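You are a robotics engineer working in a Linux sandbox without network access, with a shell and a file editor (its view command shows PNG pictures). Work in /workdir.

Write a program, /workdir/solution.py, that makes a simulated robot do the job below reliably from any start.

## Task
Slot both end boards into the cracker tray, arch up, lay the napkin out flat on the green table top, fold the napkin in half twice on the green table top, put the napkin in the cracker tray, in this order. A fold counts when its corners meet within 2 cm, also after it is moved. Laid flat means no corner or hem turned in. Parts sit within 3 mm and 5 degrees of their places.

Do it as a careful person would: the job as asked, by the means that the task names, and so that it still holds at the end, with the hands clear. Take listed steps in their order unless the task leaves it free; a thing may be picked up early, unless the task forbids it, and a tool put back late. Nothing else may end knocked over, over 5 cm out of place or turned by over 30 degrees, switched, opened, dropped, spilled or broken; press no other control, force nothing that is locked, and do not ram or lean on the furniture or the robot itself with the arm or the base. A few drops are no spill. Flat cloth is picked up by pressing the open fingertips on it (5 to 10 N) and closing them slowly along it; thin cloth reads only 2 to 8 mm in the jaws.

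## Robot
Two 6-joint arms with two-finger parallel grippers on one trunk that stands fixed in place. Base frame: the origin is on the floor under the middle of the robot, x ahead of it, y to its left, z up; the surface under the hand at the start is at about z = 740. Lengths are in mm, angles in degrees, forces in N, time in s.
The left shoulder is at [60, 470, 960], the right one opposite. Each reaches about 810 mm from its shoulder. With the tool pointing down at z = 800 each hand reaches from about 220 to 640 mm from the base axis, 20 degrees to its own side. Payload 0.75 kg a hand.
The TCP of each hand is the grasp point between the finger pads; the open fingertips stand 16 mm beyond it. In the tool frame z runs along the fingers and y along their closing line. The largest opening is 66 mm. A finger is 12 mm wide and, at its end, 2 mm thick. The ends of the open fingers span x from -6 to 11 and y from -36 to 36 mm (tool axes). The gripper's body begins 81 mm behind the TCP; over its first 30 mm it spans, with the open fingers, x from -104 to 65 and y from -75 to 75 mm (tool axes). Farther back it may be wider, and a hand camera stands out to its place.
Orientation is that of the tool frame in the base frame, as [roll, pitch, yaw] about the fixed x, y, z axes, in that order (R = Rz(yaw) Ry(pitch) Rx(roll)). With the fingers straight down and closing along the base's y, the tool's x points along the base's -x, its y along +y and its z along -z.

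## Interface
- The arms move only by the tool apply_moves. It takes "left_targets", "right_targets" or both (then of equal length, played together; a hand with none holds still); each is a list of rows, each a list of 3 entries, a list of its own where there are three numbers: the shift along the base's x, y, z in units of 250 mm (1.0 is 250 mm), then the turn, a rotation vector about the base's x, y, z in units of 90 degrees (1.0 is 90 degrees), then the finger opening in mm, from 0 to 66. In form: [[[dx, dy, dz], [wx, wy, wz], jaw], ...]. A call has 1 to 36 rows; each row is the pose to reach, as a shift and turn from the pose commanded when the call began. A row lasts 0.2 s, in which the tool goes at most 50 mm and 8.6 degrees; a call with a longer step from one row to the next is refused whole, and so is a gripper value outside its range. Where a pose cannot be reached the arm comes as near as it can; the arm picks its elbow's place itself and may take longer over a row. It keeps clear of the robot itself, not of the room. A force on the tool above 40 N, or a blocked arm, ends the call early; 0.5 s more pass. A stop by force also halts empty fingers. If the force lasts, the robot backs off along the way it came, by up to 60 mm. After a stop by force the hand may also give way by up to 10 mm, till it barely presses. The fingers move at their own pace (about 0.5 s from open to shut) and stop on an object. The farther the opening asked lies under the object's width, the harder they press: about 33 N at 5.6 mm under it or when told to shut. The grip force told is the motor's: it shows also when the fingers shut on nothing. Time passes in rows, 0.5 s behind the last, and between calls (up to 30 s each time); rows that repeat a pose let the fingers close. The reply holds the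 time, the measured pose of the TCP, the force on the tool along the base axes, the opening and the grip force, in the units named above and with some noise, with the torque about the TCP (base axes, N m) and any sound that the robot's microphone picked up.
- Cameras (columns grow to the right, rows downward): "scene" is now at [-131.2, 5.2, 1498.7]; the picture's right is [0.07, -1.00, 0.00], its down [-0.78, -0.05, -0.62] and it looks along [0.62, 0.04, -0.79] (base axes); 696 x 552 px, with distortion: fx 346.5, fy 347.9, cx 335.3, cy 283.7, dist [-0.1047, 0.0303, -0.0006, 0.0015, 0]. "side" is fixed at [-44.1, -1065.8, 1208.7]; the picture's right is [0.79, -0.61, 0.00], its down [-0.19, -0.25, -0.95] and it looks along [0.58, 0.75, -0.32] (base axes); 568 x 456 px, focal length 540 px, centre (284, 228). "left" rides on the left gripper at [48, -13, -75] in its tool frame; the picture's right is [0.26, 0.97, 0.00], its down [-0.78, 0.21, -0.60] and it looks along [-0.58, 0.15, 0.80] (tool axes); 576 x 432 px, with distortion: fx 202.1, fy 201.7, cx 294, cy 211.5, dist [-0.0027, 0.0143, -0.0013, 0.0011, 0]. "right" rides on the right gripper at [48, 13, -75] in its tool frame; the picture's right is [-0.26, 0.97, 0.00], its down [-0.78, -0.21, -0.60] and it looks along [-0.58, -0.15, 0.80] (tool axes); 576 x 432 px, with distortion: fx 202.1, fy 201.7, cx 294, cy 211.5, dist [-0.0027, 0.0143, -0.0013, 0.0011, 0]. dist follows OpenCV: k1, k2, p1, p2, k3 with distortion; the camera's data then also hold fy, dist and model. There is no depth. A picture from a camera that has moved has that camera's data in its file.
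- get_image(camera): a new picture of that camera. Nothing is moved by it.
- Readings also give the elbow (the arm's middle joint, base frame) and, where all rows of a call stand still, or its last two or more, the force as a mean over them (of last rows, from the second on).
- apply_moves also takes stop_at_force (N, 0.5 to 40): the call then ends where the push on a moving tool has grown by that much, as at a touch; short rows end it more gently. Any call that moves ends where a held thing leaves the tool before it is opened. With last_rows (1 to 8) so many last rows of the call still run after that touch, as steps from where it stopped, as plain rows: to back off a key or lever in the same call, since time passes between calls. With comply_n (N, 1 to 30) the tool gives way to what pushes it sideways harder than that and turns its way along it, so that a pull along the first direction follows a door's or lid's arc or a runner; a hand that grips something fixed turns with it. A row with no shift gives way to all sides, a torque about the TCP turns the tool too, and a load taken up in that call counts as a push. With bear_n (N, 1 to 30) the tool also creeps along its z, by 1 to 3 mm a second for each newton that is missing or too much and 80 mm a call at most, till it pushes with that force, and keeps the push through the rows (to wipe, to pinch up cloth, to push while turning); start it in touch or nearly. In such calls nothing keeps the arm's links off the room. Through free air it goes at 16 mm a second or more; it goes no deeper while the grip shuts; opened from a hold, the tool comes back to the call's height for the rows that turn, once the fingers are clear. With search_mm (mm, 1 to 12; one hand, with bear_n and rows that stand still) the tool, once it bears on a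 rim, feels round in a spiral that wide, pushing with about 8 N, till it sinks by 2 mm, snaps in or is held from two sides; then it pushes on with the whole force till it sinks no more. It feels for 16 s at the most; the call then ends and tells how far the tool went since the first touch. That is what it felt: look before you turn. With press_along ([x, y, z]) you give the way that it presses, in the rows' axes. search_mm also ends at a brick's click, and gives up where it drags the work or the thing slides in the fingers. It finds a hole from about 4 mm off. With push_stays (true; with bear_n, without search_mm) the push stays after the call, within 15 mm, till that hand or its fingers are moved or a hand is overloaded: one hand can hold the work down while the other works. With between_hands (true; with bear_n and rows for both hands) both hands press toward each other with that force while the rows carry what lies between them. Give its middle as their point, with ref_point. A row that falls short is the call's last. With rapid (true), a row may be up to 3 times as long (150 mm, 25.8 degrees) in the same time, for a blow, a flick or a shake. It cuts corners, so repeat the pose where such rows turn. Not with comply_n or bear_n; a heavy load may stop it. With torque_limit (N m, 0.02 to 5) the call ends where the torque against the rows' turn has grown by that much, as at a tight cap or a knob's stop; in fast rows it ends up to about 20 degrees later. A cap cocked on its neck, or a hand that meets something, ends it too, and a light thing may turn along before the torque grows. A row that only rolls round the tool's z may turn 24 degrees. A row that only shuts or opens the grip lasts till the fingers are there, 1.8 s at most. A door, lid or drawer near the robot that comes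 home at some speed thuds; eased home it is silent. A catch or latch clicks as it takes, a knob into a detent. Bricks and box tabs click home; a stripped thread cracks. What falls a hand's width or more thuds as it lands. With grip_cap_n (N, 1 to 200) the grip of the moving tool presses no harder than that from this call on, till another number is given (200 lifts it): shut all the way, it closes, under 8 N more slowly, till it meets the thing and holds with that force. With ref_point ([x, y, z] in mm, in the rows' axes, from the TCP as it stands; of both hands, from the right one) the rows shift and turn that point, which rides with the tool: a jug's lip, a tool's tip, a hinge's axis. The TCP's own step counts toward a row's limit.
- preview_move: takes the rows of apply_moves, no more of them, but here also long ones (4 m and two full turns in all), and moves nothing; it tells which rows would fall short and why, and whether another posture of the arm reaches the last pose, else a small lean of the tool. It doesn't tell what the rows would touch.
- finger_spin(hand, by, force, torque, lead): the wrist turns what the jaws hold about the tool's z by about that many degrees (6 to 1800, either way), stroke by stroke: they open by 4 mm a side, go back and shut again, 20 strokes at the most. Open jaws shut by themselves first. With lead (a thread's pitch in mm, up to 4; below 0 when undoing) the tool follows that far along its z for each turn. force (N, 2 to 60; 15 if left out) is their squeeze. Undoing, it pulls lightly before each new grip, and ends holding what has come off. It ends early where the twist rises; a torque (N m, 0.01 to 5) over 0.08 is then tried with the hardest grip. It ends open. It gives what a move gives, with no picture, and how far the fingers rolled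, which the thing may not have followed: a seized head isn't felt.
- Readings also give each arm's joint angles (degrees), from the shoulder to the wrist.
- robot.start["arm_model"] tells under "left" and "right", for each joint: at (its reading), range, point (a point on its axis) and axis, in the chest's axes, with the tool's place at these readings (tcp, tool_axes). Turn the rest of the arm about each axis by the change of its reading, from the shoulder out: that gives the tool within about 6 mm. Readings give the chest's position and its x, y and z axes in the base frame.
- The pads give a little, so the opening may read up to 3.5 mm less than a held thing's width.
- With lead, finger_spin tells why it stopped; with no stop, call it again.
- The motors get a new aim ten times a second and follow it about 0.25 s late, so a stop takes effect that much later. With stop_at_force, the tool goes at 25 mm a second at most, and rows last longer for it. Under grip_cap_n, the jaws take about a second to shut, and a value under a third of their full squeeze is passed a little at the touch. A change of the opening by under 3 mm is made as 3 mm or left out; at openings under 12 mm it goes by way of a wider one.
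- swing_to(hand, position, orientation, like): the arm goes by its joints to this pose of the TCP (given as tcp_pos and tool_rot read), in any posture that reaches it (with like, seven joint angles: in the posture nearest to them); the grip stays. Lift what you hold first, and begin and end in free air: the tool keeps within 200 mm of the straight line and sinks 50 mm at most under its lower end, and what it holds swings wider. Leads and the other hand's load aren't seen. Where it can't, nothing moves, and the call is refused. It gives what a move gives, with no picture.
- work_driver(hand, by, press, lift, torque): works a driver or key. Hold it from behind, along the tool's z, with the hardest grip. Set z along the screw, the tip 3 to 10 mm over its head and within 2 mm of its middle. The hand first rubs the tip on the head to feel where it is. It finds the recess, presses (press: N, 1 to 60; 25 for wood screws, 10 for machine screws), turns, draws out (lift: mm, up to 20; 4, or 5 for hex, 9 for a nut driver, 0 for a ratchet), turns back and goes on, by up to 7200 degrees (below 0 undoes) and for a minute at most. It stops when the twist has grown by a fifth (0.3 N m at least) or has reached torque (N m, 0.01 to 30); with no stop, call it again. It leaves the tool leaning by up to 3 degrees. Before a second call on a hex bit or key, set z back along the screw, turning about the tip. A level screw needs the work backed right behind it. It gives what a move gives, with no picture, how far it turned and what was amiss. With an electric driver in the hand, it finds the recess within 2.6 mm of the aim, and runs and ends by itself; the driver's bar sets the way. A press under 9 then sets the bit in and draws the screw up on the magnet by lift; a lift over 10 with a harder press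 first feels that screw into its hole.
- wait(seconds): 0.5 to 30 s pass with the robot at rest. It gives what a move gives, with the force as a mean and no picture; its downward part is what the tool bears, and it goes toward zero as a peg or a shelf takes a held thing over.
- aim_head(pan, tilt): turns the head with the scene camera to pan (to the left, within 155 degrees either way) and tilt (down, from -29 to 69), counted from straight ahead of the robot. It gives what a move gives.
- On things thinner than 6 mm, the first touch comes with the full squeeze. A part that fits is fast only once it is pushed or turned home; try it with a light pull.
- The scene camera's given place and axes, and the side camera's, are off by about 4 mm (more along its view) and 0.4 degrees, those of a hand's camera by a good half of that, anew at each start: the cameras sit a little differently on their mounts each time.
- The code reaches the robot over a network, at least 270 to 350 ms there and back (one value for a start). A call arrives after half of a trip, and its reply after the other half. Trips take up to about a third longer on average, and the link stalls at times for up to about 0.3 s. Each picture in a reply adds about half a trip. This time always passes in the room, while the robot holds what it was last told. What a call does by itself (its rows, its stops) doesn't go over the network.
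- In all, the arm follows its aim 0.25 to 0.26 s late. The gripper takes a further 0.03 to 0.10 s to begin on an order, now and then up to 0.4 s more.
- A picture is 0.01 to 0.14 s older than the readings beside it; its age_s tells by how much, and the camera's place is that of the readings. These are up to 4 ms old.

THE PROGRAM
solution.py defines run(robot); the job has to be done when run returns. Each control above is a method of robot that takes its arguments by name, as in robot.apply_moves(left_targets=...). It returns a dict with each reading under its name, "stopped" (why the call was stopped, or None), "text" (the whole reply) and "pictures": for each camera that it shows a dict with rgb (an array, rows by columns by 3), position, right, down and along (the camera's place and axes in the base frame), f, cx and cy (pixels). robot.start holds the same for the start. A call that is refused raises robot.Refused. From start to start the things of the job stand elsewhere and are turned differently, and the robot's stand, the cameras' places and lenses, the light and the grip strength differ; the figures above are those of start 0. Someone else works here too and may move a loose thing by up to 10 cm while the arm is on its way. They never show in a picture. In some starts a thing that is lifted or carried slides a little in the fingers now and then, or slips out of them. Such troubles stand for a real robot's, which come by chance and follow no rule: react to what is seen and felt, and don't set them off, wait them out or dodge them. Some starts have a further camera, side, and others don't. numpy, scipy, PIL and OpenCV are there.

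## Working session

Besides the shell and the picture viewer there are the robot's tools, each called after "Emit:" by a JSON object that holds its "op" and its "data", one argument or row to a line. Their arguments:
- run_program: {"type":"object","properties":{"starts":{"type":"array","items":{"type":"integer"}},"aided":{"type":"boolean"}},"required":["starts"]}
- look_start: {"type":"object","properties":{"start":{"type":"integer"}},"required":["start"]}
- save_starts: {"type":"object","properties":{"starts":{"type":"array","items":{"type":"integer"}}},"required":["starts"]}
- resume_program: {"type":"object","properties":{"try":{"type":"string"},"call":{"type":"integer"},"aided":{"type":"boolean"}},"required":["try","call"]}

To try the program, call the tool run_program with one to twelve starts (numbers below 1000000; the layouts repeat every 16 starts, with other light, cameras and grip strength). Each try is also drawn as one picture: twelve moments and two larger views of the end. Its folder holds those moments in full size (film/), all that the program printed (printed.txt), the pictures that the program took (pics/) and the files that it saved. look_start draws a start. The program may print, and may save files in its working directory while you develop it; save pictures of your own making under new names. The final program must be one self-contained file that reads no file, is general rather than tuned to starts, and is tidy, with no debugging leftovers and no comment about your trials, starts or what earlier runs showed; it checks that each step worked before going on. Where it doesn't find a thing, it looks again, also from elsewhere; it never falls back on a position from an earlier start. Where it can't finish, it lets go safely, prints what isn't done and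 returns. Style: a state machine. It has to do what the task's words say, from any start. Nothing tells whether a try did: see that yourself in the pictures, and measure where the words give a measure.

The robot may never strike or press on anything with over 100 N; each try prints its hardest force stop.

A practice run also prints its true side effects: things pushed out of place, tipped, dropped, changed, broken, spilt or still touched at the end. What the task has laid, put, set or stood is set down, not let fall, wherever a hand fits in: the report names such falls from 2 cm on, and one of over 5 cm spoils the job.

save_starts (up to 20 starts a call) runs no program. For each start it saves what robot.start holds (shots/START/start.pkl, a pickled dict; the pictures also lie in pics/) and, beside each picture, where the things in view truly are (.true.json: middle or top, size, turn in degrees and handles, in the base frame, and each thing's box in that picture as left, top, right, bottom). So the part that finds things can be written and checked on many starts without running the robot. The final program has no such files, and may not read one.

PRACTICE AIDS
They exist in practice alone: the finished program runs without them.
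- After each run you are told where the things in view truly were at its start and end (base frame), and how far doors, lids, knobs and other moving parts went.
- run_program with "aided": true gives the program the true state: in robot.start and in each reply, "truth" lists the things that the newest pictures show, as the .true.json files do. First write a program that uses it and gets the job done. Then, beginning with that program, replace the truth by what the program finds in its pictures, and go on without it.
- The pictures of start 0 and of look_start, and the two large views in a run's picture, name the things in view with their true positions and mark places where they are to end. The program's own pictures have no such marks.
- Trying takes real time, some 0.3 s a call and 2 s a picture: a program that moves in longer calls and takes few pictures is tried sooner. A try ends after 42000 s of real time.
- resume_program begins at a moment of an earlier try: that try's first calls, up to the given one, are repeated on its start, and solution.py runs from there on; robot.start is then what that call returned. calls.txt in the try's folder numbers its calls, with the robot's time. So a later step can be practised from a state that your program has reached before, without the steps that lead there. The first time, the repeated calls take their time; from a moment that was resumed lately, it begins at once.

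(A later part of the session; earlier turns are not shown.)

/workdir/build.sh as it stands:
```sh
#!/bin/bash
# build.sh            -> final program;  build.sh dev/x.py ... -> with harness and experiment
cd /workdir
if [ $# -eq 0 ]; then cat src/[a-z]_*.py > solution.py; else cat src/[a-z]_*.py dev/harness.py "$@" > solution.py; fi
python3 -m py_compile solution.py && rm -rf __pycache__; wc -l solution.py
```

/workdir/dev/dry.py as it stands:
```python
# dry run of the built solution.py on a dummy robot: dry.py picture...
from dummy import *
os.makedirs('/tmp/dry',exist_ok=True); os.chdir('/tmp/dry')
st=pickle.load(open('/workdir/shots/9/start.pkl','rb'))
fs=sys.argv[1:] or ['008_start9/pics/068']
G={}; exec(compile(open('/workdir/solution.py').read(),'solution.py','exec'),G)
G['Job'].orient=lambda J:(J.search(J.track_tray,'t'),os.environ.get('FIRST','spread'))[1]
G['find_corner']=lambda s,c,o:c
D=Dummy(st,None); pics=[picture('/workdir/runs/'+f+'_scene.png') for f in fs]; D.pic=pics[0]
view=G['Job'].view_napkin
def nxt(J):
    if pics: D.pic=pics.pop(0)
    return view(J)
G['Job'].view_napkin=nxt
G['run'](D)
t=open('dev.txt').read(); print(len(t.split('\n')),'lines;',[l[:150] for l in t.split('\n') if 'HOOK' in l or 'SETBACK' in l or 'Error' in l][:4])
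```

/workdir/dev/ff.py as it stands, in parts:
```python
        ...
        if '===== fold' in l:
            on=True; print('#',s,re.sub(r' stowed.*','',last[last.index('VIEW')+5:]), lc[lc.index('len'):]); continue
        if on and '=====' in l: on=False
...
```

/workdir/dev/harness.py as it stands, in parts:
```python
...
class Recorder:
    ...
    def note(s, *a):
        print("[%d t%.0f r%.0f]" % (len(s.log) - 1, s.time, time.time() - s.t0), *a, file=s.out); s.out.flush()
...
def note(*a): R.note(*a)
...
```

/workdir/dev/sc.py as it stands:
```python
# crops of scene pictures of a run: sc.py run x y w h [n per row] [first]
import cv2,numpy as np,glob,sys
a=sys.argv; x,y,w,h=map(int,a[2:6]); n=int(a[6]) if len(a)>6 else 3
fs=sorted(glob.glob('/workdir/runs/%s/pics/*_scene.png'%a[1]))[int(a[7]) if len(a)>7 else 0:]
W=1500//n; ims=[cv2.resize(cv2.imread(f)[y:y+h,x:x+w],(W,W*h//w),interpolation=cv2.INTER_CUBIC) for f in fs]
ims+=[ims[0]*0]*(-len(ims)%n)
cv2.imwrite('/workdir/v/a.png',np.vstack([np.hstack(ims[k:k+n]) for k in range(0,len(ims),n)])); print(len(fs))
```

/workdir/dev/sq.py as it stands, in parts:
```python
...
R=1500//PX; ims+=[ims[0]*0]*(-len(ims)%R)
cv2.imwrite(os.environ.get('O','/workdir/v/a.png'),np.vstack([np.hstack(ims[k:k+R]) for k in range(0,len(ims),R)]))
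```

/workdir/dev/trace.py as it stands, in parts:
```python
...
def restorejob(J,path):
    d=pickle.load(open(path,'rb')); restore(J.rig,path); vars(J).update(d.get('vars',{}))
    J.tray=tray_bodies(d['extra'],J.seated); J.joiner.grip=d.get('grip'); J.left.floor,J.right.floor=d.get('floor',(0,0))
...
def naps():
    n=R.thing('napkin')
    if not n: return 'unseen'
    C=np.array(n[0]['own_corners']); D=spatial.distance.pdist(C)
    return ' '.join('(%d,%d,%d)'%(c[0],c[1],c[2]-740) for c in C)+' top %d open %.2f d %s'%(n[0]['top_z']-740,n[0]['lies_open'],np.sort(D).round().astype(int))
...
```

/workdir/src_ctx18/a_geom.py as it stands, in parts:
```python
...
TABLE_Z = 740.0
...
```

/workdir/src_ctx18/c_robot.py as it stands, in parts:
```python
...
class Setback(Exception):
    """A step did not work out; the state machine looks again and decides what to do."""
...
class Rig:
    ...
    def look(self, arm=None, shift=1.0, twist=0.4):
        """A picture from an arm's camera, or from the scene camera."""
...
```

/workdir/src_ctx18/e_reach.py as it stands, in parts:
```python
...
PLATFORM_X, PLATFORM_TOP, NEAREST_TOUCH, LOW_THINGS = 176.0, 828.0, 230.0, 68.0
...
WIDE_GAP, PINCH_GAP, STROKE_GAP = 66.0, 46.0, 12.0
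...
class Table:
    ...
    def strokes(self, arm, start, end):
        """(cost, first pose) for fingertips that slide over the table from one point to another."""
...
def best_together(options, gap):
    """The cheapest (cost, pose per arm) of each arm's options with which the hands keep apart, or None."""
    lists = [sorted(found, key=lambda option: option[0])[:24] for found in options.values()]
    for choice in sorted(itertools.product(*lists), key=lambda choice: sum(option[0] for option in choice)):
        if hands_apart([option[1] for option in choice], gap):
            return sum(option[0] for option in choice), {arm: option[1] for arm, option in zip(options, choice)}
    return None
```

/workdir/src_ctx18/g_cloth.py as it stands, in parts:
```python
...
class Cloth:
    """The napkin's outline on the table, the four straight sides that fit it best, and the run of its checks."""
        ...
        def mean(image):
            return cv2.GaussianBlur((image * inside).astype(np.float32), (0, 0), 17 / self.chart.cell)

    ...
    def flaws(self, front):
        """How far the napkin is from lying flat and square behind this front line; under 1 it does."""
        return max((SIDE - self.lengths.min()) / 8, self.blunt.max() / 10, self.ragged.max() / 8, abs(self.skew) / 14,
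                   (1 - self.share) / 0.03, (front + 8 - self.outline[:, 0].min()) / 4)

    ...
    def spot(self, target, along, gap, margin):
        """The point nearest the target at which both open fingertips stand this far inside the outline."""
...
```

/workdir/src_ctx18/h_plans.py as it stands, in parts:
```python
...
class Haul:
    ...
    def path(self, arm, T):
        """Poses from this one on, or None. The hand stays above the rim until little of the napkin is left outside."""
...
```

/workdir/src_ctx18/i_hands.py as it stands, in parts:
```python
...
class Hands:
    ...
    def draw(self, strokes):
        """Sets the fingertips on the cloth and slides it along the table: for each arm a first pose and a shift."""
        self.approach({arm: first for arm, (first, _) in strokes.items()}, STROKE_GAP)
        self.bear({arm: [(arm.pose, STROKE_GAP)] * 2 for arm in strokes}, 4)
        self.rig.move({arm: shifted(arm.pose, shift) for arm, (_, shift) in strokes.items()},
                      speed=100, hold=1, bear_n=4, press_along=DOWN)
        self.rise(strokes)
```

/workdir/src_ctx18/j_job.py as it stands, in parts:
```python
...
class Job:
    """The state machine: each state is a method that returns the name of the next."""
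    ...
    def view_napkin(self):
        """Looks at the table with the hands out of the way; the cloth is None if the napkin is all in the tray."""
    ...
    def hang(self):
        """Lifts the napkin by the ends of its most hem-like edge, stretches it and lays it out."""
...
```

```bash
cd /workdir; grep -v "bear" runs/062_start0/dev.txt | cut -c1-230; cd dev; cat > al.py <<'E'
# all pictures of a run in order: al.py run [first] [last] [n per row]
import cv2,numpy as np,glob,sys,os
fs=[f for f in sorted(glob.glob('/workdir/runs/%s/pics/*.png'%sys.argv[1])) if 'side' not in f]
a,b=(int(x) for x in sys.argv[2:4]) if len(sys.argv)>3 else (1,9999); n=int(sys.argv[4]) if len(sys.argv)>4 else 4; W=1500//n; ims=[]
for f in fs:
    k=int(os.path.basename(f).split('_')[0])
    if not a<=k<=b: continue
    im=cv2.imread(f); im=im[130:400,170:510] if 'scene' in f else im[50:290,140:442]
    im=cv2.resize(im,(W,W*4//5),interpolation=cv2.INTER_CUBIC); cv2.putText(im,os.path.basename(f)[:-4],(3,14),0,.5,(0,0,255)); ims.append(im)
ims+=[ims[0]*0]*(-len(ims)%n)
cv2.imwrite('/workdir/v/a.png',np.vstack([np.hstack(ims[k:k+n]) for k in range(0,len(ims),n)])); print(len(ims))
E
ls ../runs/062_start0/pics/*.png | xargs -n1 basename | tr '\n' ' '; python3 al.py 062_start0
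```

```text
[1 t161 r3] VIEW (274,216,1) (273,-118,1) (619,-125,5) (621,221,1) top 10 open 0.99 d [334 346 346 347 485 486] stowed False near 248.0
[1 t161 r3]    cloth [[280, -119], [624, -125], [622, 223], [277, 218]] len [344. 348. 345. 337.] blunt [2. 3. 0. 1.] rag [3. 3. 2. 9.] area 1.02 skew -4 flaws 1.1
[3 t167 r17] corner [276.8 217.6 742.6] -> [273.4 217.2 742.6] out [-0.7  0.7]
[8 t179 r80] pinch l tip [290. 208. 741.] F [ 2.  4. 14.] gap 1.9 fl 0.6 (282,214,1) (272,-116,1) (619,-124,5) (616,223,1) top 21 open 0.96 d [330 334 347 347 477 483]
[8 t179 r80] miss [ 0.2  0.3 -0. ] empty 0
[9 t180 r88] follow l tip [293. 184. 762.] F [-0.  0. -3.] gap 1.9 fl 0.6 (285,190,22) (272,-116,1) (619,-124,4) (611,224,1) top 41 open 0.94 d [307 328 347 348 459 480]
[11 t180 r97] corner [ 279.8 -119.   743. ] -> [ 273.7 -115.2  743. ] out [-0.7 -0.7]
[22 t197 r230] pinch r tip [281. -96. 742.] F [-6. -3. 10.] gap 1.3 fl 1.0 (287,187,25) (279,-97,0) (614,-126,5) (610,222,1) top 43 open 0.91 d [285 326 336 348 453 460]
[22 t197 r230] miss [ 0.8 -0.8  0. ] empty 0
[23 t199 r248] follow r tip [278. -97. 755.] F [ 0. -0. -4.] gap 1.3 fl 1.0 (287,186,25) (277,-97,13) (613,-127,3) (610,222,1) top 44 open 0.91 d [283 326 337 349 452 461]
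[25 t204 r291] follow l tip [ 418.  198. 1108.] F [-0.  1.  0.] gap 1.9 fl 0.6 r tip [ 419.  -96. 1114.] F [-8. -7. -6.] gap 1.3 fl 1.0 (409,203,367) (417,-95,373) (392,-111,64) (465,214,66) top 392 open 0.15 d [298 306 310 333 43
[26 t204 r296] hang l tip [ 418.  198. 1108.] F [-0.  1.  0.] gap 1.9 fl 0.6 r tip [ 419.  -96. 1114.] F [-8. -7. -6.] gap 1.3 fl 1.0 (409,203,367) (417,-95,373) (376,-108,66) (467,215,66) top 392 open 0.15 d [298 307 310 336 434 
[26 t204 r297] lay end [270.  50.] line 90 travel [-1.  0.] run 380
[27 t209 r323] follow l tip [ 649.  191. 1085.] F [-2.  0.  1.] gap 1.9 fl 0.6 r tip [ 650.  -92. 1085.] F [-1.  0.  3.] gap 1.1 fl 1.0 (642,195,339) (648,-92,345) (604,-98,46) (698,221,63) top 368 open 0.15 d [283 287 302 333 416
[28 t215 r381] follow l tip [285. 193. 745.] F [ 4. -3. -3.] gap 1.9 fl 0.6 r tip [285. -92. 747.] F [ 4.  5. -3.] gap 1.1 fl 1.0 (277,199,5) (283,-92,6) (530,-95,1) (568,228,1) top 30 open 0.80 d [247 291 292 325 388 429]
[31 t215 r399] down l tip [285. 193. 745.] F [ 4. -3. -3.] gap 1.9 fl 0.6 r tip [285. -92. 747.] F [ 4.  5. -3.] gap 1.1 fl 1.0 (277,199,6) (283,-93,6) (530,-95,1) (568,228,1) top 30 open 0.80 d [247 292 292 325 388 429]
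[33 t221 r427] released (281,208,2) (287,-114,1) (530,-95,1) (568,228,1) top 28 open 0.83 d [244 288 322 325 392 443]
[35 t225 r441] VIEW (281,208,2) (287,-114,1) (530,-95,1) (568,228,1) top 28 open 0.83 d [244 288 322 325 392 443] stowed False near 248.0
[35 t225 r441]    cloth [[291, -117], [597, -109], [593, 234], [287, 210]] len [306. 343. 306. 327.] blunt [ 6. 23.  3.  2.] rag [10. 13.  8. 10.] area 0.88 skew 18 flaws 4.2
[37 t231 r456] corner [287.3 210.  741.6] -> [293.9 200.4 741.6] out [-0.7  0.7]
[42 t244 r560] pinch l tip [312. 183. 742.] F [-3.  4. 14.] gap 2.5 fl 1.4 (303,196,27) (276,-104,1) (534,-94,1) (555,231,1) top 28 open 0.79 d [256 258 302 326 372 436]
[42 t244 r560] miss [ 2.5 -2.9  0. ] empty 0
[43 t245 r577] follow l tip [313. 162. 759.] F [-0.  0. -2.] gap 2.3 fl 1.4 (303,175,44) (276,-104,1) (534,-94,1) (549,230,1) top 44 open 0.76 d [256 258 284 324 357 431]
[45 t245 r593] corner [ 291.  -117.2  742. ] -> None out [-0.7 -0.8]
[45 t245 r593] ===== set_down
[47 t254 r660] released (297,197,28) (276,-104,1) (534,-94,1) (549,229,1) top 34 open 0.78 d [255 258 303 323 376 431]
[49 t259 r678] VIEW (298,197,27) (276,-104,1) (534,-94,1) (549,229,1) top 34 open 0.79 d [254 258 303 323 376 431] stowed False near 248.0
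[49 t259 r678]    cloth [[278, -117], [604, -109], [575, 237], [307, 195]] len [327. 347. 271. 314.] blunt [15. 26.  4.  0.] rag [12. 14. 19. 16.] area 0.82 skew 37 flaws 8.7
081_scene.png 082_scene.png 084_left.png 093_left.png 094_right.png 108_right.png 111_scene.png 114_scene.png 115_left.png 116_right.png 120_scene.png 122_left.png 130_left.png 131_right.png 136_scene.png 16
```

View /workdir/v/a.png

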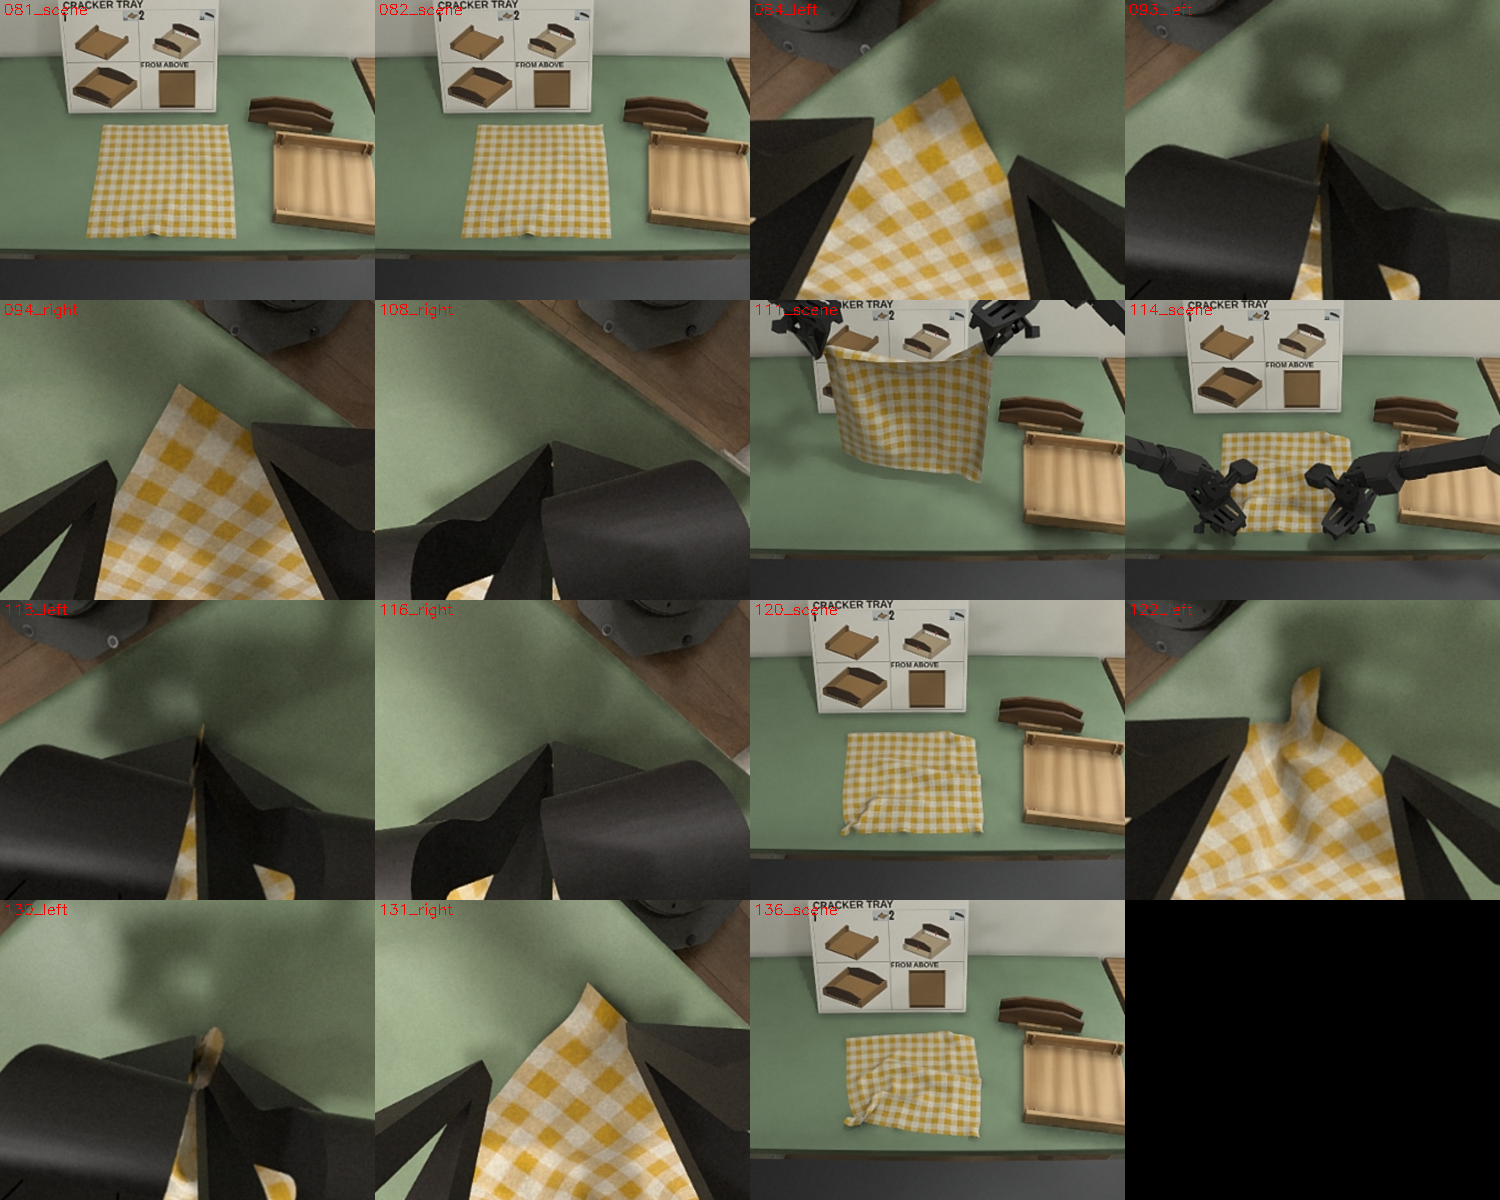

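```bash
cd /workdir
cat > dev/e45.py <<'E'
def say(tag,J,*arms):
    for a in arms: J.rig.look(a)
    note(tag,st(J.arms),naps())
def slide(J,starts,shift):
    choice=best_together({arm:J.table.strokes(arm,p,p+shift) for arm,p in zip(J.arms,starts)},STROKE_GAP)
    if choice is None: raise Setback('no stroke')
    J.hands.draw({arm:(T,shift) for arm,T in choice[1].items()})
def iron(J,over):
    c=J.cloth.corners; near=J.table.near; front=max(NEAREST_TOUCH,near+14)+6
    x=(c[0,0]+c[3,0])/2; d=x-(near-over)
    slide(J,[np.array([front+d,c[3,1]-45,TABLE_Z]),np.array([front+d,c[0,1]+45,TABLE_Z])],np.array([-d,0,0])); J.view_napkin(); print('push',naps()[-52:])
    starts=[J.cloth.spot(J.cloth.peaks[k],0,0,16) for k in (2,1)]
    slide(J,starts,np.array([near+30+346-np.mean(J.cloth.peaks[1:3,0]),0,0])); J.view_napkin(); print('pull',naps()[-52:],'%.1f'%J.cloth.flaws(near))
def experiment(R):
    J=Job(R); restorejob(J,'/workdir/runs/026_start0/state_59.pkl'); J.view_napkin()
    Cloth.edges=lambda c,l:[(0.0,c.peaks[3],c.peaks[0])]
    for margin in (24,):
        J.setbacks['hang']=0; globals()['CORNER_INSET']=margin
        J.hang(); J.view_napkin(); print('hang',naps()[-52:],'%.1f'%J.cloth.flaws(J.table.near)); iron(J,50)
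E
./build.sh dev/trace.py dev/e45.py; cd dev; python3 dry.py 026_start0/pics/058
```

```text
2484 solution.py
hang unseen 4.5
push unseen
pull unseen 4.5
calls 34 sim 72 real 5
30 lines; []
```

Emit:
{"op": "resume_program", "data": {
  "try": "026_start0",
  "call": 59,
  "aided": true
}}

```text
start 0: the program ran to its end; ended at 249 s after 33 calls; force stops 0; side effects: none; picture: runs/063_start0/film.png
truly, at the start (base frame, mm): cracker tray middle [418.0, -350.0, 761.0], turned -8.0 degrees; end board middle [612.0, -293.0, 775.0], turned -100.0 degrees; end board middle [655.0, -301.0, 775.0], turned -100.0 degrees; napkin middle [425.0, 376.0, 759.0], its own corners [[376.0, 390.0, 740.0], [350.0, 308.0, 741.0], [526.0, 376.0, 741.0], [437.0, 501.0, 741.0]], 28% lying open; green table top top [595.0, 40.0, 740.0], turned -90.0 degrees; cracker tray top [418.0, -350.0, 748.0], turned -8.0 degrees; pineapple pulp bundle middle [365.0, -740.0, 763.0], turned -90.0 degrees; small saucer middle [365.0, -740.0, 748.0], turned -90.0 degrees; juice glass middle [345.0, -855.0, 765.0], turned -90.0 degrees; wooden piston middle [400.0, -635.0, 763.0], turned -90.0 degrees; perforated sleeve middle [535.0, -665.0, 775.0], turned -90.0 degrees; juice pan middle [519.0, -815.0, 753.0], turned -90.0 degrees; press frame middle [472.0, -1040.0, 858.0], turned -90.0 degrees
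truly, at the end (base frame, mm): cracker tray middle [418.0, -350.0, 761.0], turned -8.0 degrees; end board middle [612.0, -293.0, 775.0], turned -100.0 degrees; end board middle [655.0, -301.0, 775.0], turned -100.0 degrees; napkin middle [447.0, 48.0, 741.0], its own corners [[268.0, 214.0, 741.0], [309.0, -121.0, 741.0], [627.0, -116.0, 744.0], [615.0, 223.0, 741.0]], 98% lying open; green table top top [595.0, 40.0, 740.0], turned -90.0 degrees; cracker tray top [418.0, -350.0, 748.0], turned -8.0 degrees; wooden piston middle [400.0, -635.0, 763.0], turned -90.0 degrees; pineapple pulp bundle middle [365.0, -740.0, 763.0], turned -90.0 degrees; small saucer middle [365.0, -740.0, 748.0], turned -90.0 degrees; perforated sleeve middle [535.0, -665.0, 775.0], turned -90.0 degrees
hang ,225,1) top 23 open 0.86 d [241 330 340 348 412 471] 6.8
push ,226,1) top 12 open 0.78 d [239 281 308 346 407 416]
pull ,223,1) top 17 open 0.98 d [318 337 339 347 460 488] 2.7
calls 33 sim 249 real 562
```

```bash
cd /workdir; grep -v "bear\|follow" runs/063_start0/dev.txt | cut -c1-200; cd dev; python3 sc.py 063_start0 220 220 230 180 3 2
```

```text
[1 t161 r4] VIEW (274,216,1) (273,-118,1) (619,-125,5) (621,221,1) top 10 open 0.99 d [334 346 346 347 485 486] stowed False near 248.0
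[1 t161 r4]    cloth [[280, -119], [624, -125], [622, 223], [277, 218]] len [344. 348. 345. 337.] blunt [2. 3. 0. 1.] rag [3. 3. 2. 8.] area 1.02 skew -4 flaws 1.1
[1 t161 r4] ===== hang
[1 t161 r5] take l [325. 193.] yaw 90 lean 0 r [324. -94.] yaw -90 lean 0
[6 t178 r106] pinch l tip [329. 190. 742.] F [-4.  3. 13.] gap 2.1 fl 1.5 r tip [328. -90. 743.] F [-4. -5. 14.] gap 8.0 fl 2.1 (303,216,1) (295,-112,1) (602,-128,5) (603,219,1) top 24 open 0.92 d [30
[8 t185 r158] stretched l tip [ 415.  189. 1110.] F [-7.  5. -4.] gap 2.1 fl 1.5 r tip [ 420.  -90. 1116.] F [-1. -2. -3.] gap 1.7 fl 2.1 span 280
[9 t185 r162] lay end [270.  50.] line 90 travel [-1.  0.] run 385  l [305. 189.] yaw 89 lean 0 r [305. -89.] yaw -90 lean 0
[15 t202 r351] laid out (269,197,18) (374,-115,1) (615,-123,4) (607,225,1) top 23 open 0.86 d [241 330 340 348 412 471]
[17 t207 r363] VIEW (269,197,18) (374,-115,1) (615,-123,4) (607,225,1) top 23 open 0.86 d [241 330 340 348 412 471] stowed False near 248.0
[17 t207 r363]    cloth [[336, -122], [622, -121], [609, 227], [310, 212]] len [286. 349. 299. 335.] blunt [9. 4. 2. 1.] rag [11.  2.  2. 31.] area 0.87 skew -13 flaws 6.8
[17 t207 r363] stroke l [393. 167.] yaw 138 lean 0 by [-125.    0.] r [393. -77.] yaw -130 lean 0 by [-125.    0.]
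[23 t222 r447] drawn (227,179,-94) (261,-112,2) (500,-120,4) (488,226,1) top 12 open 0.78 d [239 282 308 346 407 417]
[25 t228 r468] VIEW (228,179,-94) (261,-112,2) (500,-120,4) (488,226,1) top 12 open 0.78 d [239 281 308 346 407 416] stowed False near 248.0
[25 t228 r468]    cloth [[223, -119], [510, -119], [490, 227], [222, 208]] len [286. 346. 269. 326.] blunt [10.  5.  2. 17.] rag [ 4.  5.  4. 15.] area 0.80 skew 2 flaws 8.9
[25 t228 r468] stroke l [476. 207.] yaw 154 lean 18 by [128.   0.] r [491. -98.] yaw -146 lean 27 by [128.   0.]
[31 t243 r549] drawn (268,214,1) (309,-121,1) (627,-116,4) (615,223,1) top 17 open 0.98 d [318 337 339 347 460 488]
[33 t249 r562] VIEW (268,214,1) (309,-121,1) (627,-116,4) (615,223,1) top 17 open 0.98 d [318 337 339 347 460 488] stowed False near 248.0
[33 t249 r562]    cloth [[285, -128], [631, -115], [615, 225], [269, 218]] len [346. 340. 346. 347.] blunt [27.  2.  1.  4.] rag [11.  2.  2. 14.] area 1.02 skew -9 flaws 2.7
4
```

View /workdir/v/a.png

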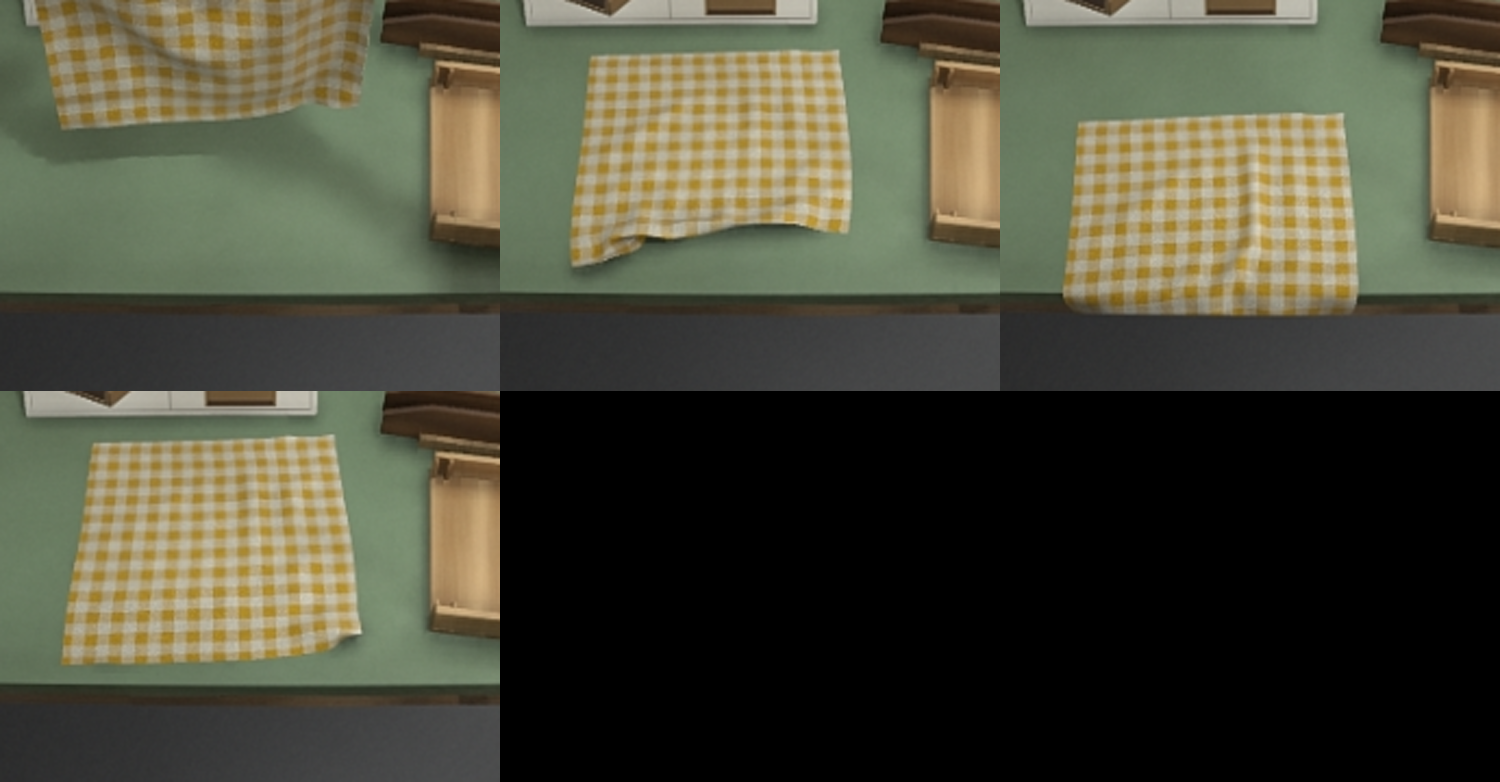

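```bash
cd /workdir
for r in 057 058 060; do echo $r; grep -v "bear\|   cloth\|watch\|  fit\|go err" runs/${r}_start0/dev.txt | sed 's/F \[[^]]*\] //g; s/ fl [-0-9.]*//g; s/ open [0-9.]*//; s/r tip \[ *2[67].*gap 16.[0-9] //' | grep -i "wipe\|swing\|delta\|VIEW\|released\|go " | cut -c1-190 | head -24; done; cat dev/e41.py | head -40
```

```text
057
[1 t161 r3] VIEW (274,216,1) (273,-118,1) (619,-125,5) (621,221,1) top 10 d [334 346 346 347 485 486]
[11 t193 r246] released (296,334,2) (297,-12,1) (300,-14,1) (297,332,1) top 25 d [  2   4 344 346 346 348]
[13 t202 r324] wipe 3 (295,333,2) (297,-12,1) (300,-14,1) (296,331,1) g1.7/16.0 l tip [349. 269. 765.] gap 1.7 r tip [ 262. -521. 1065.] gap 16.0
[16 t206 r365] wipe 6 (264,296,8) (297,-12,1) (300,-14,1) (290,309,23) g1.7/16.0 l tip [310. 162. 760.] gap 1.7 r tip [ 262. -522. 1066.] gap 16.0
[19 t210 r401] wipe 9 (225,136,1) (297,-12,1) (300,-14,1) (232,161,1) g1.7/16.0 l tip [348.  58. 757.] gap 1.7 r tip [ 263. -522. 1066.] gap 16.0
[22 t214 r445] wipe 12 (303,-17,1) (345,-50,2) (348,-51,1) (297,-2,1) g1.9/16.0 l tip [453.   3. 751.] gap 1.9 r tip [ 263. -522. 1067.] gap 16.0
[26 t218 r477] released (303,-17,1) (345,-50,2) (348,-51,1) (297,-2,1) top 22 d [ 3 16 53 56 68 71]
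[28 t224 r489] VIEW (303,-17,1) (345,-50,2) (348,-51,1) (297,-2,1) top 22 d [ 3 16 53 56 68 71]
058
[1 t161 r2] VIEW (274,216,1) (273,-118,1) (619,-125,5) (621,221,1) top 10 d [334 346 346 347 485 486]
[11 t192 r215] released (449,267,1) (438,-81,1) (443,-78,7) (450,268,2) top 14 d [  2   8 345 346 348 349]
[14 t202 r320] wipe 90 (471,241,22) (438,-81,1) (443,-78,7) (468,225,25) g1.5/16.1 l tip [425. 104. 776.] gap 1.5 r tip [ 263. -523. 1063.] gap 16.1
[15 t205 r342] wipe 45 (507,80,2) (438,-81,1) (443,-78,7) (501,74,1) g1.5/16.1 l tip [392.  15. 806.] gap 1.5 r tip [ 263. -523. 1064.] gap 16.1
[17 t207 r361] wipe 30 (494,24,2) (438,-81,1) (443,-78,7) (487,20,1) g1.5/16.1 l tip [366.  -9. 808.] gap 1.5 r tip [ 263. -523. 1064.] gap 16.1
[18 t208 r374] wipe 20 (481,-4,1) (438,-81,1) (442,-78,8) (474,-8,1) g1.5/16.1 l tip [349. -22. 806.] gap 1.5 r tip [ 263. -523. 1064.] gap 16.1
[19 t210 r385] wipe 10 (463,-37,2) (438,-81,1) (442,-78,9) (454,-40,1) g1.5/16.1 l tip [329. -34. 806.] gap 1.5 r tip [ 263. -524. 1065.] gap 16.1
[20 t211 r398] wipe 0 (441,-65,6) (438,-81,1) (443,-78,6) (432,-67,4) g1.5/16.1 l tip [309. -44. 808.] gap 1.5 r tip [ 263. -524. 1065.] gap 16.1
[23 t215 r437] wipe 0 (440,-77,5) (438,-81,1) (443,-78,5) (428,-78,3) g1.5/16.1 l tip [288. -58. 751.] gap 1.5 r tip [ 264. -524. 1065.] gap 16.1
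[26 t219 r482] released (438,-77,5) (438,-81,1) (443,-78,5) (428,-78,3) top 16 d [ 5  6  7 10 11 15]
[29 t225 r504] VIEW (438,-77,5) (438,-81,1) (443,-78,5) (428,-78,3) top 16 d [ 5  6  7 10 11 15]
060
[47 t246 r250] VIEW (274,216,1) (273,-118,1) (619,-125,5) (621,221,1) top 10 d [334 346 346 347 485 486]
[57 t277 r479] released (443,271,1) (444,-76,1) (444,-75,8) (447,269,1) top 22 d [  4   7 344 345 346 347]
[60 t291 r621] wipe 0 (433,-72,4) (444,-76,1) (445,-76,6) (431,-72,3) g1.9/16.0 l tip [307. -45. 812.] gap 1.9 r tip [ 264. -520. 1064.] gap 16.0
[61 t294 r642] wipe 0 (438,-77,4) (446,-75,1) (447,-75,3) (436,-76,3) g1.9/16.0 l tip [290. -61. 748.] gap 1.9 r tip [ 264. -520. 1064.] gap 16.0
[63 t297 r668] released (438,-76,4) (445,-75,1) (446,-75,3) (436,-76,3) top 15 d [ 2  2  8  8  9 10]
[66 t303 r685] VIEW (438,-76,4) (445,-75,1) (446,-75,3) (436,-76,3) top 15 d [ 2  2  8  8  9 10]
[76 t326 r813] VIEW (383,-104,4) (390,-108,1) (391,-109,4) (381,-103,3) top 14 d [ 2  3  9  9 10 12]
def cs(): return ' '.join('(%d,%d,%d)'%(c[0],c[1],c[2]-740) for c in truec())
def say(tag,J,*looks):
    line='%s %s g%.1f/%.1f'%(tag,cs(),J.left.gap,J.right.gap); print(line); note(line,st(J.arms))
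    for a in looks: J.rig.look(a)
def fold1(J,end=(290,100)):
    H=J.hands; c=J.cloth.corners; m=(c+np.roll(c,-1,axis=0))/2
    poses=min(filter(None,[fold_grasp(J.table,J.arms,e,(HEM_INSET,HEM_INSET)) for e in (m[[0,2]],m[[1,3]])]),key=lambda g:g[0])[1]
    if math.sin(math.radians(tool_yaw(poses[J.left])))>0: poses[J.left]=about_tips(poses[J.left],poses[J.left][:3,2]*180)
    lay=Lay(end,90,1,225); paths=lay_paths(J.table,Pair(poses,ease=0.0),lay,lay.fold_course())
    H.take(poses); H.follow(paths,0,-4,speed=130,hold=3); H.follow(paths,-4,None,speed=110); keepjob(J); return lay
def wipe(J,lay,marks=((165,13),(150,14),(135,14),(120,14),(105,16),(90,20),(75,26),(60,33),(45,40),(30,40),(20,40),(10,40),(0,40),(0,28),(0,16),(0,4)),less=3):
    H,L,Rt,rig=J.hands,J.left,J.right,J.rig; a,b=L.tip,Rt.tip; C=np.r_[((a+b)/2+15*lay.travel)[:2],TABLE_Z]
    H.release([Rt],14*lay.travel); J.park(Rt); say('fold1',J,None)
    first=bearing(a-C); sweep=wrap(bearing(b-C)-first); yaw=tool_yaw(L.pose); S=[]; flat=(b-C)*[1,1,0]; n=unit(lay.travel-lay.across); d=flat@n
    for delta,alpha in marks:
        p=1-delta/180; c,s=heading(alpha)[:2]
        v=flat*(1-less/160*min(1,4*math.sin(math.pi*p)))-n*d*(1-c)+UP*(d*s+L.floor)
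        S.append({L:(C+rot_z(-sweep*(1-p))@v,yaw+180*np.sign(sweep)*p,DOWN)})
    paths=J.table.carry({L:L.pose},S); note(*[posenote({L:T})+' z%d'%(tip_of(T)[2]-740) for T in paths[L]])
    for i,j in ((0,6),(6,9),(9,10),(10,11),(11,12),(12,13),(13,16)):
        H.follow(paths,i,j,speed=100); say('wipe %d'%marks[j-1][0],J,*{9:[None],13:[None,L],16:[L]}.get(j,[]))
    H.release([L],14*lay.travel); say('left off',J,L)
    J.view_napkin(); say('off',J); print(naps()[-42:]); keepjob(J)
def stow(J,lay):
    H,arm,table,tray=J.hands,J.right,J.table,J.tray[0].frame.world; c=J.cloth.corners
    k=np.argmax(c@(lay.travel+lay.across)); C=c[k]; e=sorted((unit(c[k-1]-C),unit(c[k-3]-C)),key=lambda e:e@lay.travel); edge,inward=e
    T=min(table.stances(arm,C+edge*24+inward*9,bearing(edge)),key=lambda o:o[0])[1]; note(posenote({arm:T}))
    start=tip_of(T); diag=unit(edge+inward); L=220; high=TABLE_Z+LOW_THINGS+L+30; plans=[]
    for diagonal in yaw_of(tray)+np.array([45,135,225,315]):
        swing=wrap(diagonal+180-bearing(diag)); end=tray[:3,3]+rot_z(swing)@(edge*(24-86)+inward*(9-86))
        ly=Lay(end,diagonal-90,1,235); course=[p+UP*TRAY_FLOOR for p in ly.places(ly.descent(L,(14,22))+[(0,8)])]
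        over=np.r_[course[0][:2],high]; top=np.r_[start[:2],high]+diag*90
        marks=[(start+UP*30,0),(top,0)]+[(top+p*(over-top),p) for p in (.33,.67,1)]+[(p,1) for p in course]
        paths=table.carry({arm:T},[{arm:(p+UP*arm.floor,tool_yaw(T)+q*swing,DOWN)} for p,q in marks],20)
        note('diag',diagonal,swing,bool(paths))
        if paths: plans.append((abs(swing)/120+8*(1+paths[arm][-1][2,2]),ly,paths))
    _,ly,paths=min(plans,key=lambda p:p[0])
    H.take({arm:T}); say('taken',J,arm)
    H.follow(paths,0,2,speed=110,hold=2); say('hang',J,None)
    H.follow(paths,2,-4,speed=120,hold=3); J.rig.look(); H.follow(paths,-4,None,speed=100); say('laid',J,None)
```

```bash
cd /workdir; for s in 32 35 41 45; do echo "# $s"; awk '/===== check_fold/{f=1} f' runs/061_start$s/dev.txt | grep -v "=====\|bear 4\|bear 12\|twist\|END" | sed 's/F \[[^]]*\] //g; s/ fl [-0-9.]*//g; s/ open [0-9.]*//; s/ stowed.*//; s/\[\([0-9]*\) t[0-9]* r[0-9]*\]/\1/; s/cloth \[\[.*\]\] len/len/; s/ flaws.*//' | cut -c1-150; done; cd dev; python3 - <<'E'
import cv2,glob,numpy as np
ims=[]
for s in (32,35,41,45,43):
    fs=sorted(glob.glob('/workdir/runs/061_start%d/pics/*_right.png'%s))[-2:]
    ims.append(np.vstack([cv2.resize(cv2.imread(f)[70:270,190:390],(300,300),interpolation=cv2.INTER_CUBIC) for f in fs]))
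cv2.imwrite('/workdir/v/a.png',np.hstack(ims))
E
```

```text
# 32
156 VIEW (452,-68,7) (449,-66,1) (449,-69,6) (433,-57,3) top 26 d [ 3  6  7 18 20 22]
156    len [174. 166. 181. 173.] blunt [8. 1. 4. 2.] rag [2. 6. 2. 3.] area 0.26 skew 20
165 VIEW (383,-106,7) (383,-103,1) (381,-105,6) (375,-87,3) top 25 d [ 2  6  7 18 19 21]
165    len [170. 171. 180. 176.] blunt [3. 1. 2. 3.] rag [3. 4. 1. 2.] area 0.26 skew 13
167 corner [ 384.3 -102.7  744. ] -> [ 384.5 -105.   744. ] out [ 0.1 -1. ]
171   bear 6 r tip [382.9 -85.2 741.8] tilt 0.3 gap 65.5
173   stopped: stopped in row 4 (right hand): the force on the tool passed its limit at 40 N (the readings are from after the stop); the commanded pos
173 pinch r tip [380. -79. 742.] gap 3.0 (381,-102,17) (381,-97,1) (380,-98,15) (378,-79,13) top 34 d [ 5 14 17 19 22 24]
174 follow r tip [381. -79. 768.] gap 3.0 (382,-101,43) (383,-96,26) (381,-98,41) (379,-78,39) top 57 d [ 4 15 18 20 23 24]
177 follow r tip [ 447. -395.  840.] gap 2.6 (455,-415,117) (451,-407,91) (453,-412,115) (442,-395,112) top 126 d [ 4 20 24 25 26 27]
178 follow r tip [ 478. -432.  754.] gap 2.6 (487,-449,33) (485,-444,8) (485,-446,31) (472,-431,26) top 49 d [ 4 20 23 24 26 26]
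180 released (491,-451,21) (483,-440,9) (489,-451,17) (471,-441,17) top 43 d [ 4 14 15 18 21 23]
182 VIEW (491,-451,21) (483,-440,9) (489,-451,17) (471,-441,17) top 43 d [ 4 14 15 18 21 23]
# 35
287 VIEW (462,-21,15) (462,-27,7) (460,-30,1) (453,-31,1) top 16 d [ 7  7 10 12 17 19]
287    len [169. 168. 174. 176.] blunt [6. 2. 2. 6.] rag [2. 5. 3. 5.] area 0.26 skew 3
296 VIEW (432,-46,15) (430,-52,7) (427,-54,1) (420,-51,1) top 16 d [ 7  8 10 12 17 19]
296    len [171. 170. 172. 176.] blunt [6. 5. 3. 4.] rag [3. 2. 2. 4.] area 0.26 skew 1
305 VIEW (425,-50,15) (422,-56,7) (419,-57,1) (412,-54,1) top 20 d [ 7  8 10 12 17 20]
305    len [169. 172. 172. 175.] blunt [5. 6. 3. 4.] rag [4. 2. 2. 7.] area 0.25 skew -1
307 corner [428.1 -64.3 744. ] -> [425.3 -63.2 744. ] out [ 0.2 -1. ]
310   bear 6 r tip [422.2 -44.2 741.9] tilt -0.3 gap 66.0
312 pinch r tip [425. -41. 742.] gap 6.4 (424,-40,29) (421,-46,3) (421,-48,1) (423,-44,1) top 29 d [ 3  3  4 27 28 29]
313 follow r tip [425. -39. 761.] gap 2.2 (422,-38,50) (423,-43,24) (422,-45,17) (422,-48,1) top 50 d [ 7 16 24 26 34 50]
316 follow r tip [ 455. -313.  812.] gap 2.2 (453,-305,102) (457,-313,78) (458,-316,70) (366,-115,1) top 102 d [  9  26  34 231 232 232]
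317 follow r tip [ 494. -341.  756.] gap 2.2 (491,-332,46) (497,-340,23) (499,-343,14) (363,-100,16) top 66 d [ 10  25  35 267 275 278]
319 released (501,-334,43) (499,-347,21) (496,-347,9) (363,-100,17) top 65 d [ 12  26  37 273 281 282]
321 VIEW (501,-334,43) (499,-347,21) (496,-347,9) (363,-100,17) top 65 d [ 12  26  37 273 281 282]
# 41
203 VIEW (428,-84,3) (412,-95,1) (400,-103,8) (414,-75,2) top 34 d [16 17 20 20 32 34]
203    len [183. 183. 173. 172.] blunt [21. 19.  4.  3.] rag [12.  9.  4. 12.] area 0.26 skew -3
212 VIEW (368,-107,4) (351,-106,1) (337,-107,7) (363,-91,3) top 25 d [15 17 17 19 31 31]
212    len [184. 182. 172. 175.] blunt [12. 17.  3.  4.] rag [9. 8. 4. 7.] area 0.27 skew -0
214 corner [ 351.6 -124.4  745.1] -> [ 351.3 -124.6  745.1] out [ 0. -1.]
218   bear 6 r tip [ 354.2 -101.2  747.7] tilt -0.9 gap 65.8
223   bear 6 r tip [ 349.1 -104.1  744.2] tilt -0.5 gap 65.8
225 pinch r tip [ 354. -101.  743.] gap 1.6 (358,-97,4) (358,-103,1) (353,-93,1) (356,-82,8) top 27 d [ 7  7 11 13 16 22]
226 follow r tip [ 353. -100.  762.] gap 1.6 (357,-95,23) (357,-102,19) (351,-95,16) (356,-80,21) top 37 d [ 8  9 10 15 17 22]
229 follow r tip [ 397. -348.  819.] gap 1.3 (395,-344,82) (399,-349,79) (384,-355,87) (385,-326,74) top 92 d [ 7 16 18 22 27 32]
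230 follow r tip [ 436. -376.  755.] gap 1.3 (433,-372,18) (438,-377,16) (424,-389,14) (429,-361,12) top 33 d [ 7 13 19 19 20 29]
232 released (433,-377,26) (421,-373,11) (424,-387,20) (432,-361,19) top 34 d [15 17 17 18 20 27]
234 VIEW (433,-377,26) (421,-373,11) (424,-387,20) (432,-361,19) top 34 d [15 17 17 18 20 27]
# 45
227 VIEW (423,-28,1) (416,8,1) (432,-16,1) (418,-25,1) top 18 d [ 6 15 17 29 33 37]
227    len [169. 177. 182. 171.] blunt [ 1. 10.  2. 10.] rag [7. 6. 1. 8.] area 0.26 skew -5
236 VIEW (360,-49,1) (381,-16,1) (380,-45,1) (363,-45,1) top 18 d [ 5 17 20 29 34 39]
236    len [182. 183. 175. 177.] blunt [ 1. 15.  1.  5.] rag [6. 7. 1. 2.] area 0.28 skew -2
238 corner [367.6 -66.1 744.4] -> [366.4 -64.9 744.4] out [ 0.1 -1. ]
242   bear 6 r tip [366.7 -46.4 742.4] tilt -0.1 gap 66.0
244 pinch r tip [364. -41. 742.] gap 2.2 (368,-43,9) (385,-11,2) (369,-40,8) (368,-36,5) top 30 d [ 3  5  8 30 34 37]
245 follow r tip [362. -36. 762.] gap 2.0 (366,-38,29) (381,-19,13) (367,-34,27) (366,-30,24) top 50 d [ 5  5  9 22 25 29]
248 follow r tip [ 386. -294.  815.] gap 2.0 (395,-294,84) (352,-112,12) (394,-290,83) (392,-288,79) top 102 d [  4   5   8 193 196 200]
249 follow r tip [ 427. -328.  754.] gap 2.0 (436,-326,26) (351,-112,12) (434,-322,24) (432,-321,20) top 84 d [  5   5   9 224 226 231]
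251 released (430,-334,23) (351,-112,12) (436,-323,20) (430,-325,10) top 84 d [ 12  13  16 227 228 236]
253 VIEW (430,-334,23) (351,-112,12) (436,-323,20) (430,-325,10) top 84 d [ 12  13  16 227 228 236]
```

View /workdir/v/a.png

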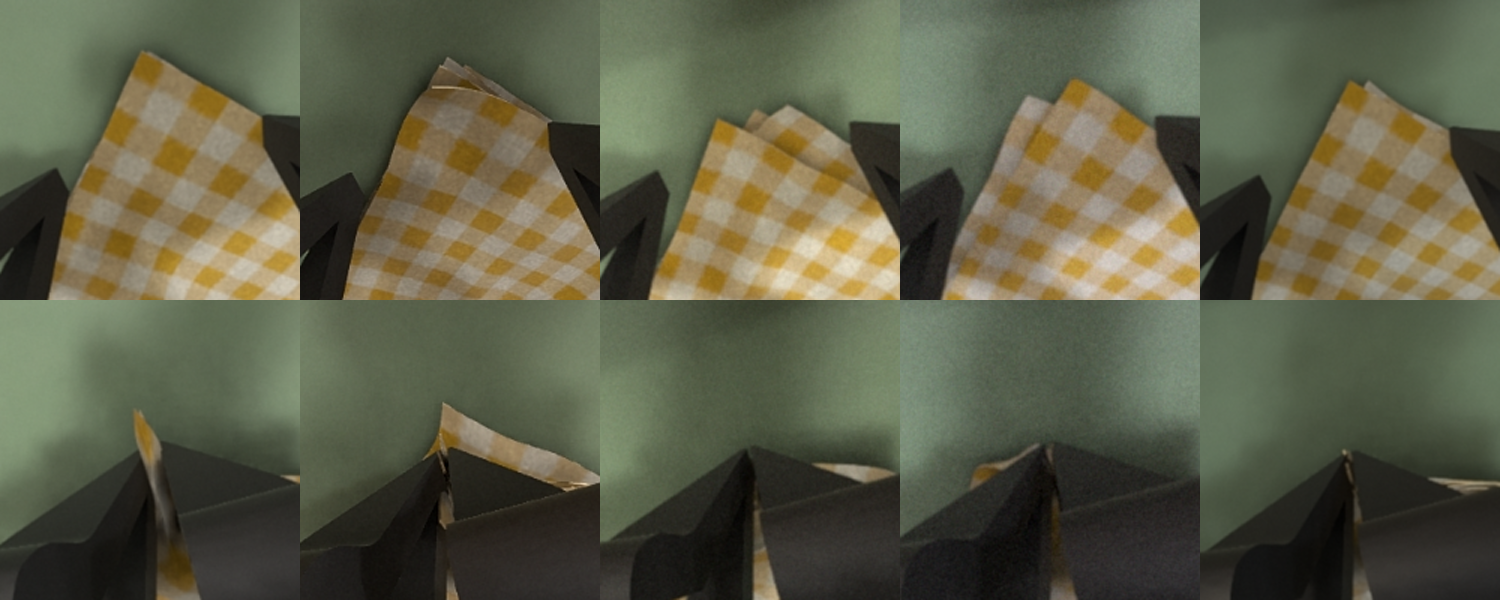

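```bash
cd /workdir
for s in 32 35 36 38 39 40 41 43 45 47; do grep -B3 "SETBACK in \(follow\|stretch\|plan_\|take\|draw\|hang\|fold\|smooth\|drag\)" runs/061_start$s/dev.txt | grep -v "bear\|^--\|===== " | awk -v s=$s '/SETBACK/{if($1!=last){print s, prev; print "    ", $0}; last=$1} {prev=$0}' | sed 's/ fl [-0-9.]*//g; s/ open.*//; s/\[\([0-9]*\) t[0-9]* r[0-9]*\]/\1/; s/tip //g; s/ ([-0-9,]*) ([-0-9,]*) ([-0-9,]*) ([-0-9,]*)//' | cut -c1-170; done
```

```text
35 158   stopped: stopped in row 3 (right hand): the held thing left the tool; the commanded pose is now the measured one
     158 SETBACK in follow the napkin slipped from the fingers
35 191 follow l [608.  25. 759.] F [ 8. -9. -4.] gap 2.0 r [365. 100. 764.] F [ 4. 12. -3.] gap 1.8 top 39
     191 SETBACK in hang the napkin cannot be lifted
36 172   stopped: stopped in row 13 (left hand): the held thing left the tool; the commanded pose is now the measured one
     172 SETBACK in follow the napkin slipped from the fingers
36 223 follow l [390. 194. 758.] F [ 1. -1. -3.] gap 1.4 r [334.  11. 767.] F [ 0. -1. -4.] gap 2.2 top 40
     224 SETBACK in follow the napkin slipped from the fingers
38 83 unpinched top 47
     83 SETBACK in take the fingers did not get hold of the napkin
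38 173   text: left hand out of reach, approached as far as the arm can: row 15 (row 15: joint 6 at its end (1 is at the shoulder); short by 16.0 mm and 7.0 degrees)
     173 SETBACK in follow the hands fell short with the napkin
39 166 stretched l [ 420.  128. 1111.] F [-7.  7. -6.] gap 1.9 r [ 418.  -18. 1117.] F [ 0.  0. -0.] gap 2.6 span 146
     167 SETBACK in plan_opening there is no room to lay the napkin out
39 198   stopped: stopped in row 5 (left hand): the held thing left the tool; the commanded pose is now the measured one
     198 SETBACK in follow the napkin slipped from the fingers
39 211 follow l [ 423.  114. 1120.] F [ 4. -5.  1.] gap 2.9 r [ 419.  -17. 1118.] F [-8. -6. -4.] gap 2.7 top 411
     211 SETBACK in stretch a pose is out of the left arm's reach
45 152 unpinched top 23
     152 SETBACK in take the fingers did not get hold of the napkin
```

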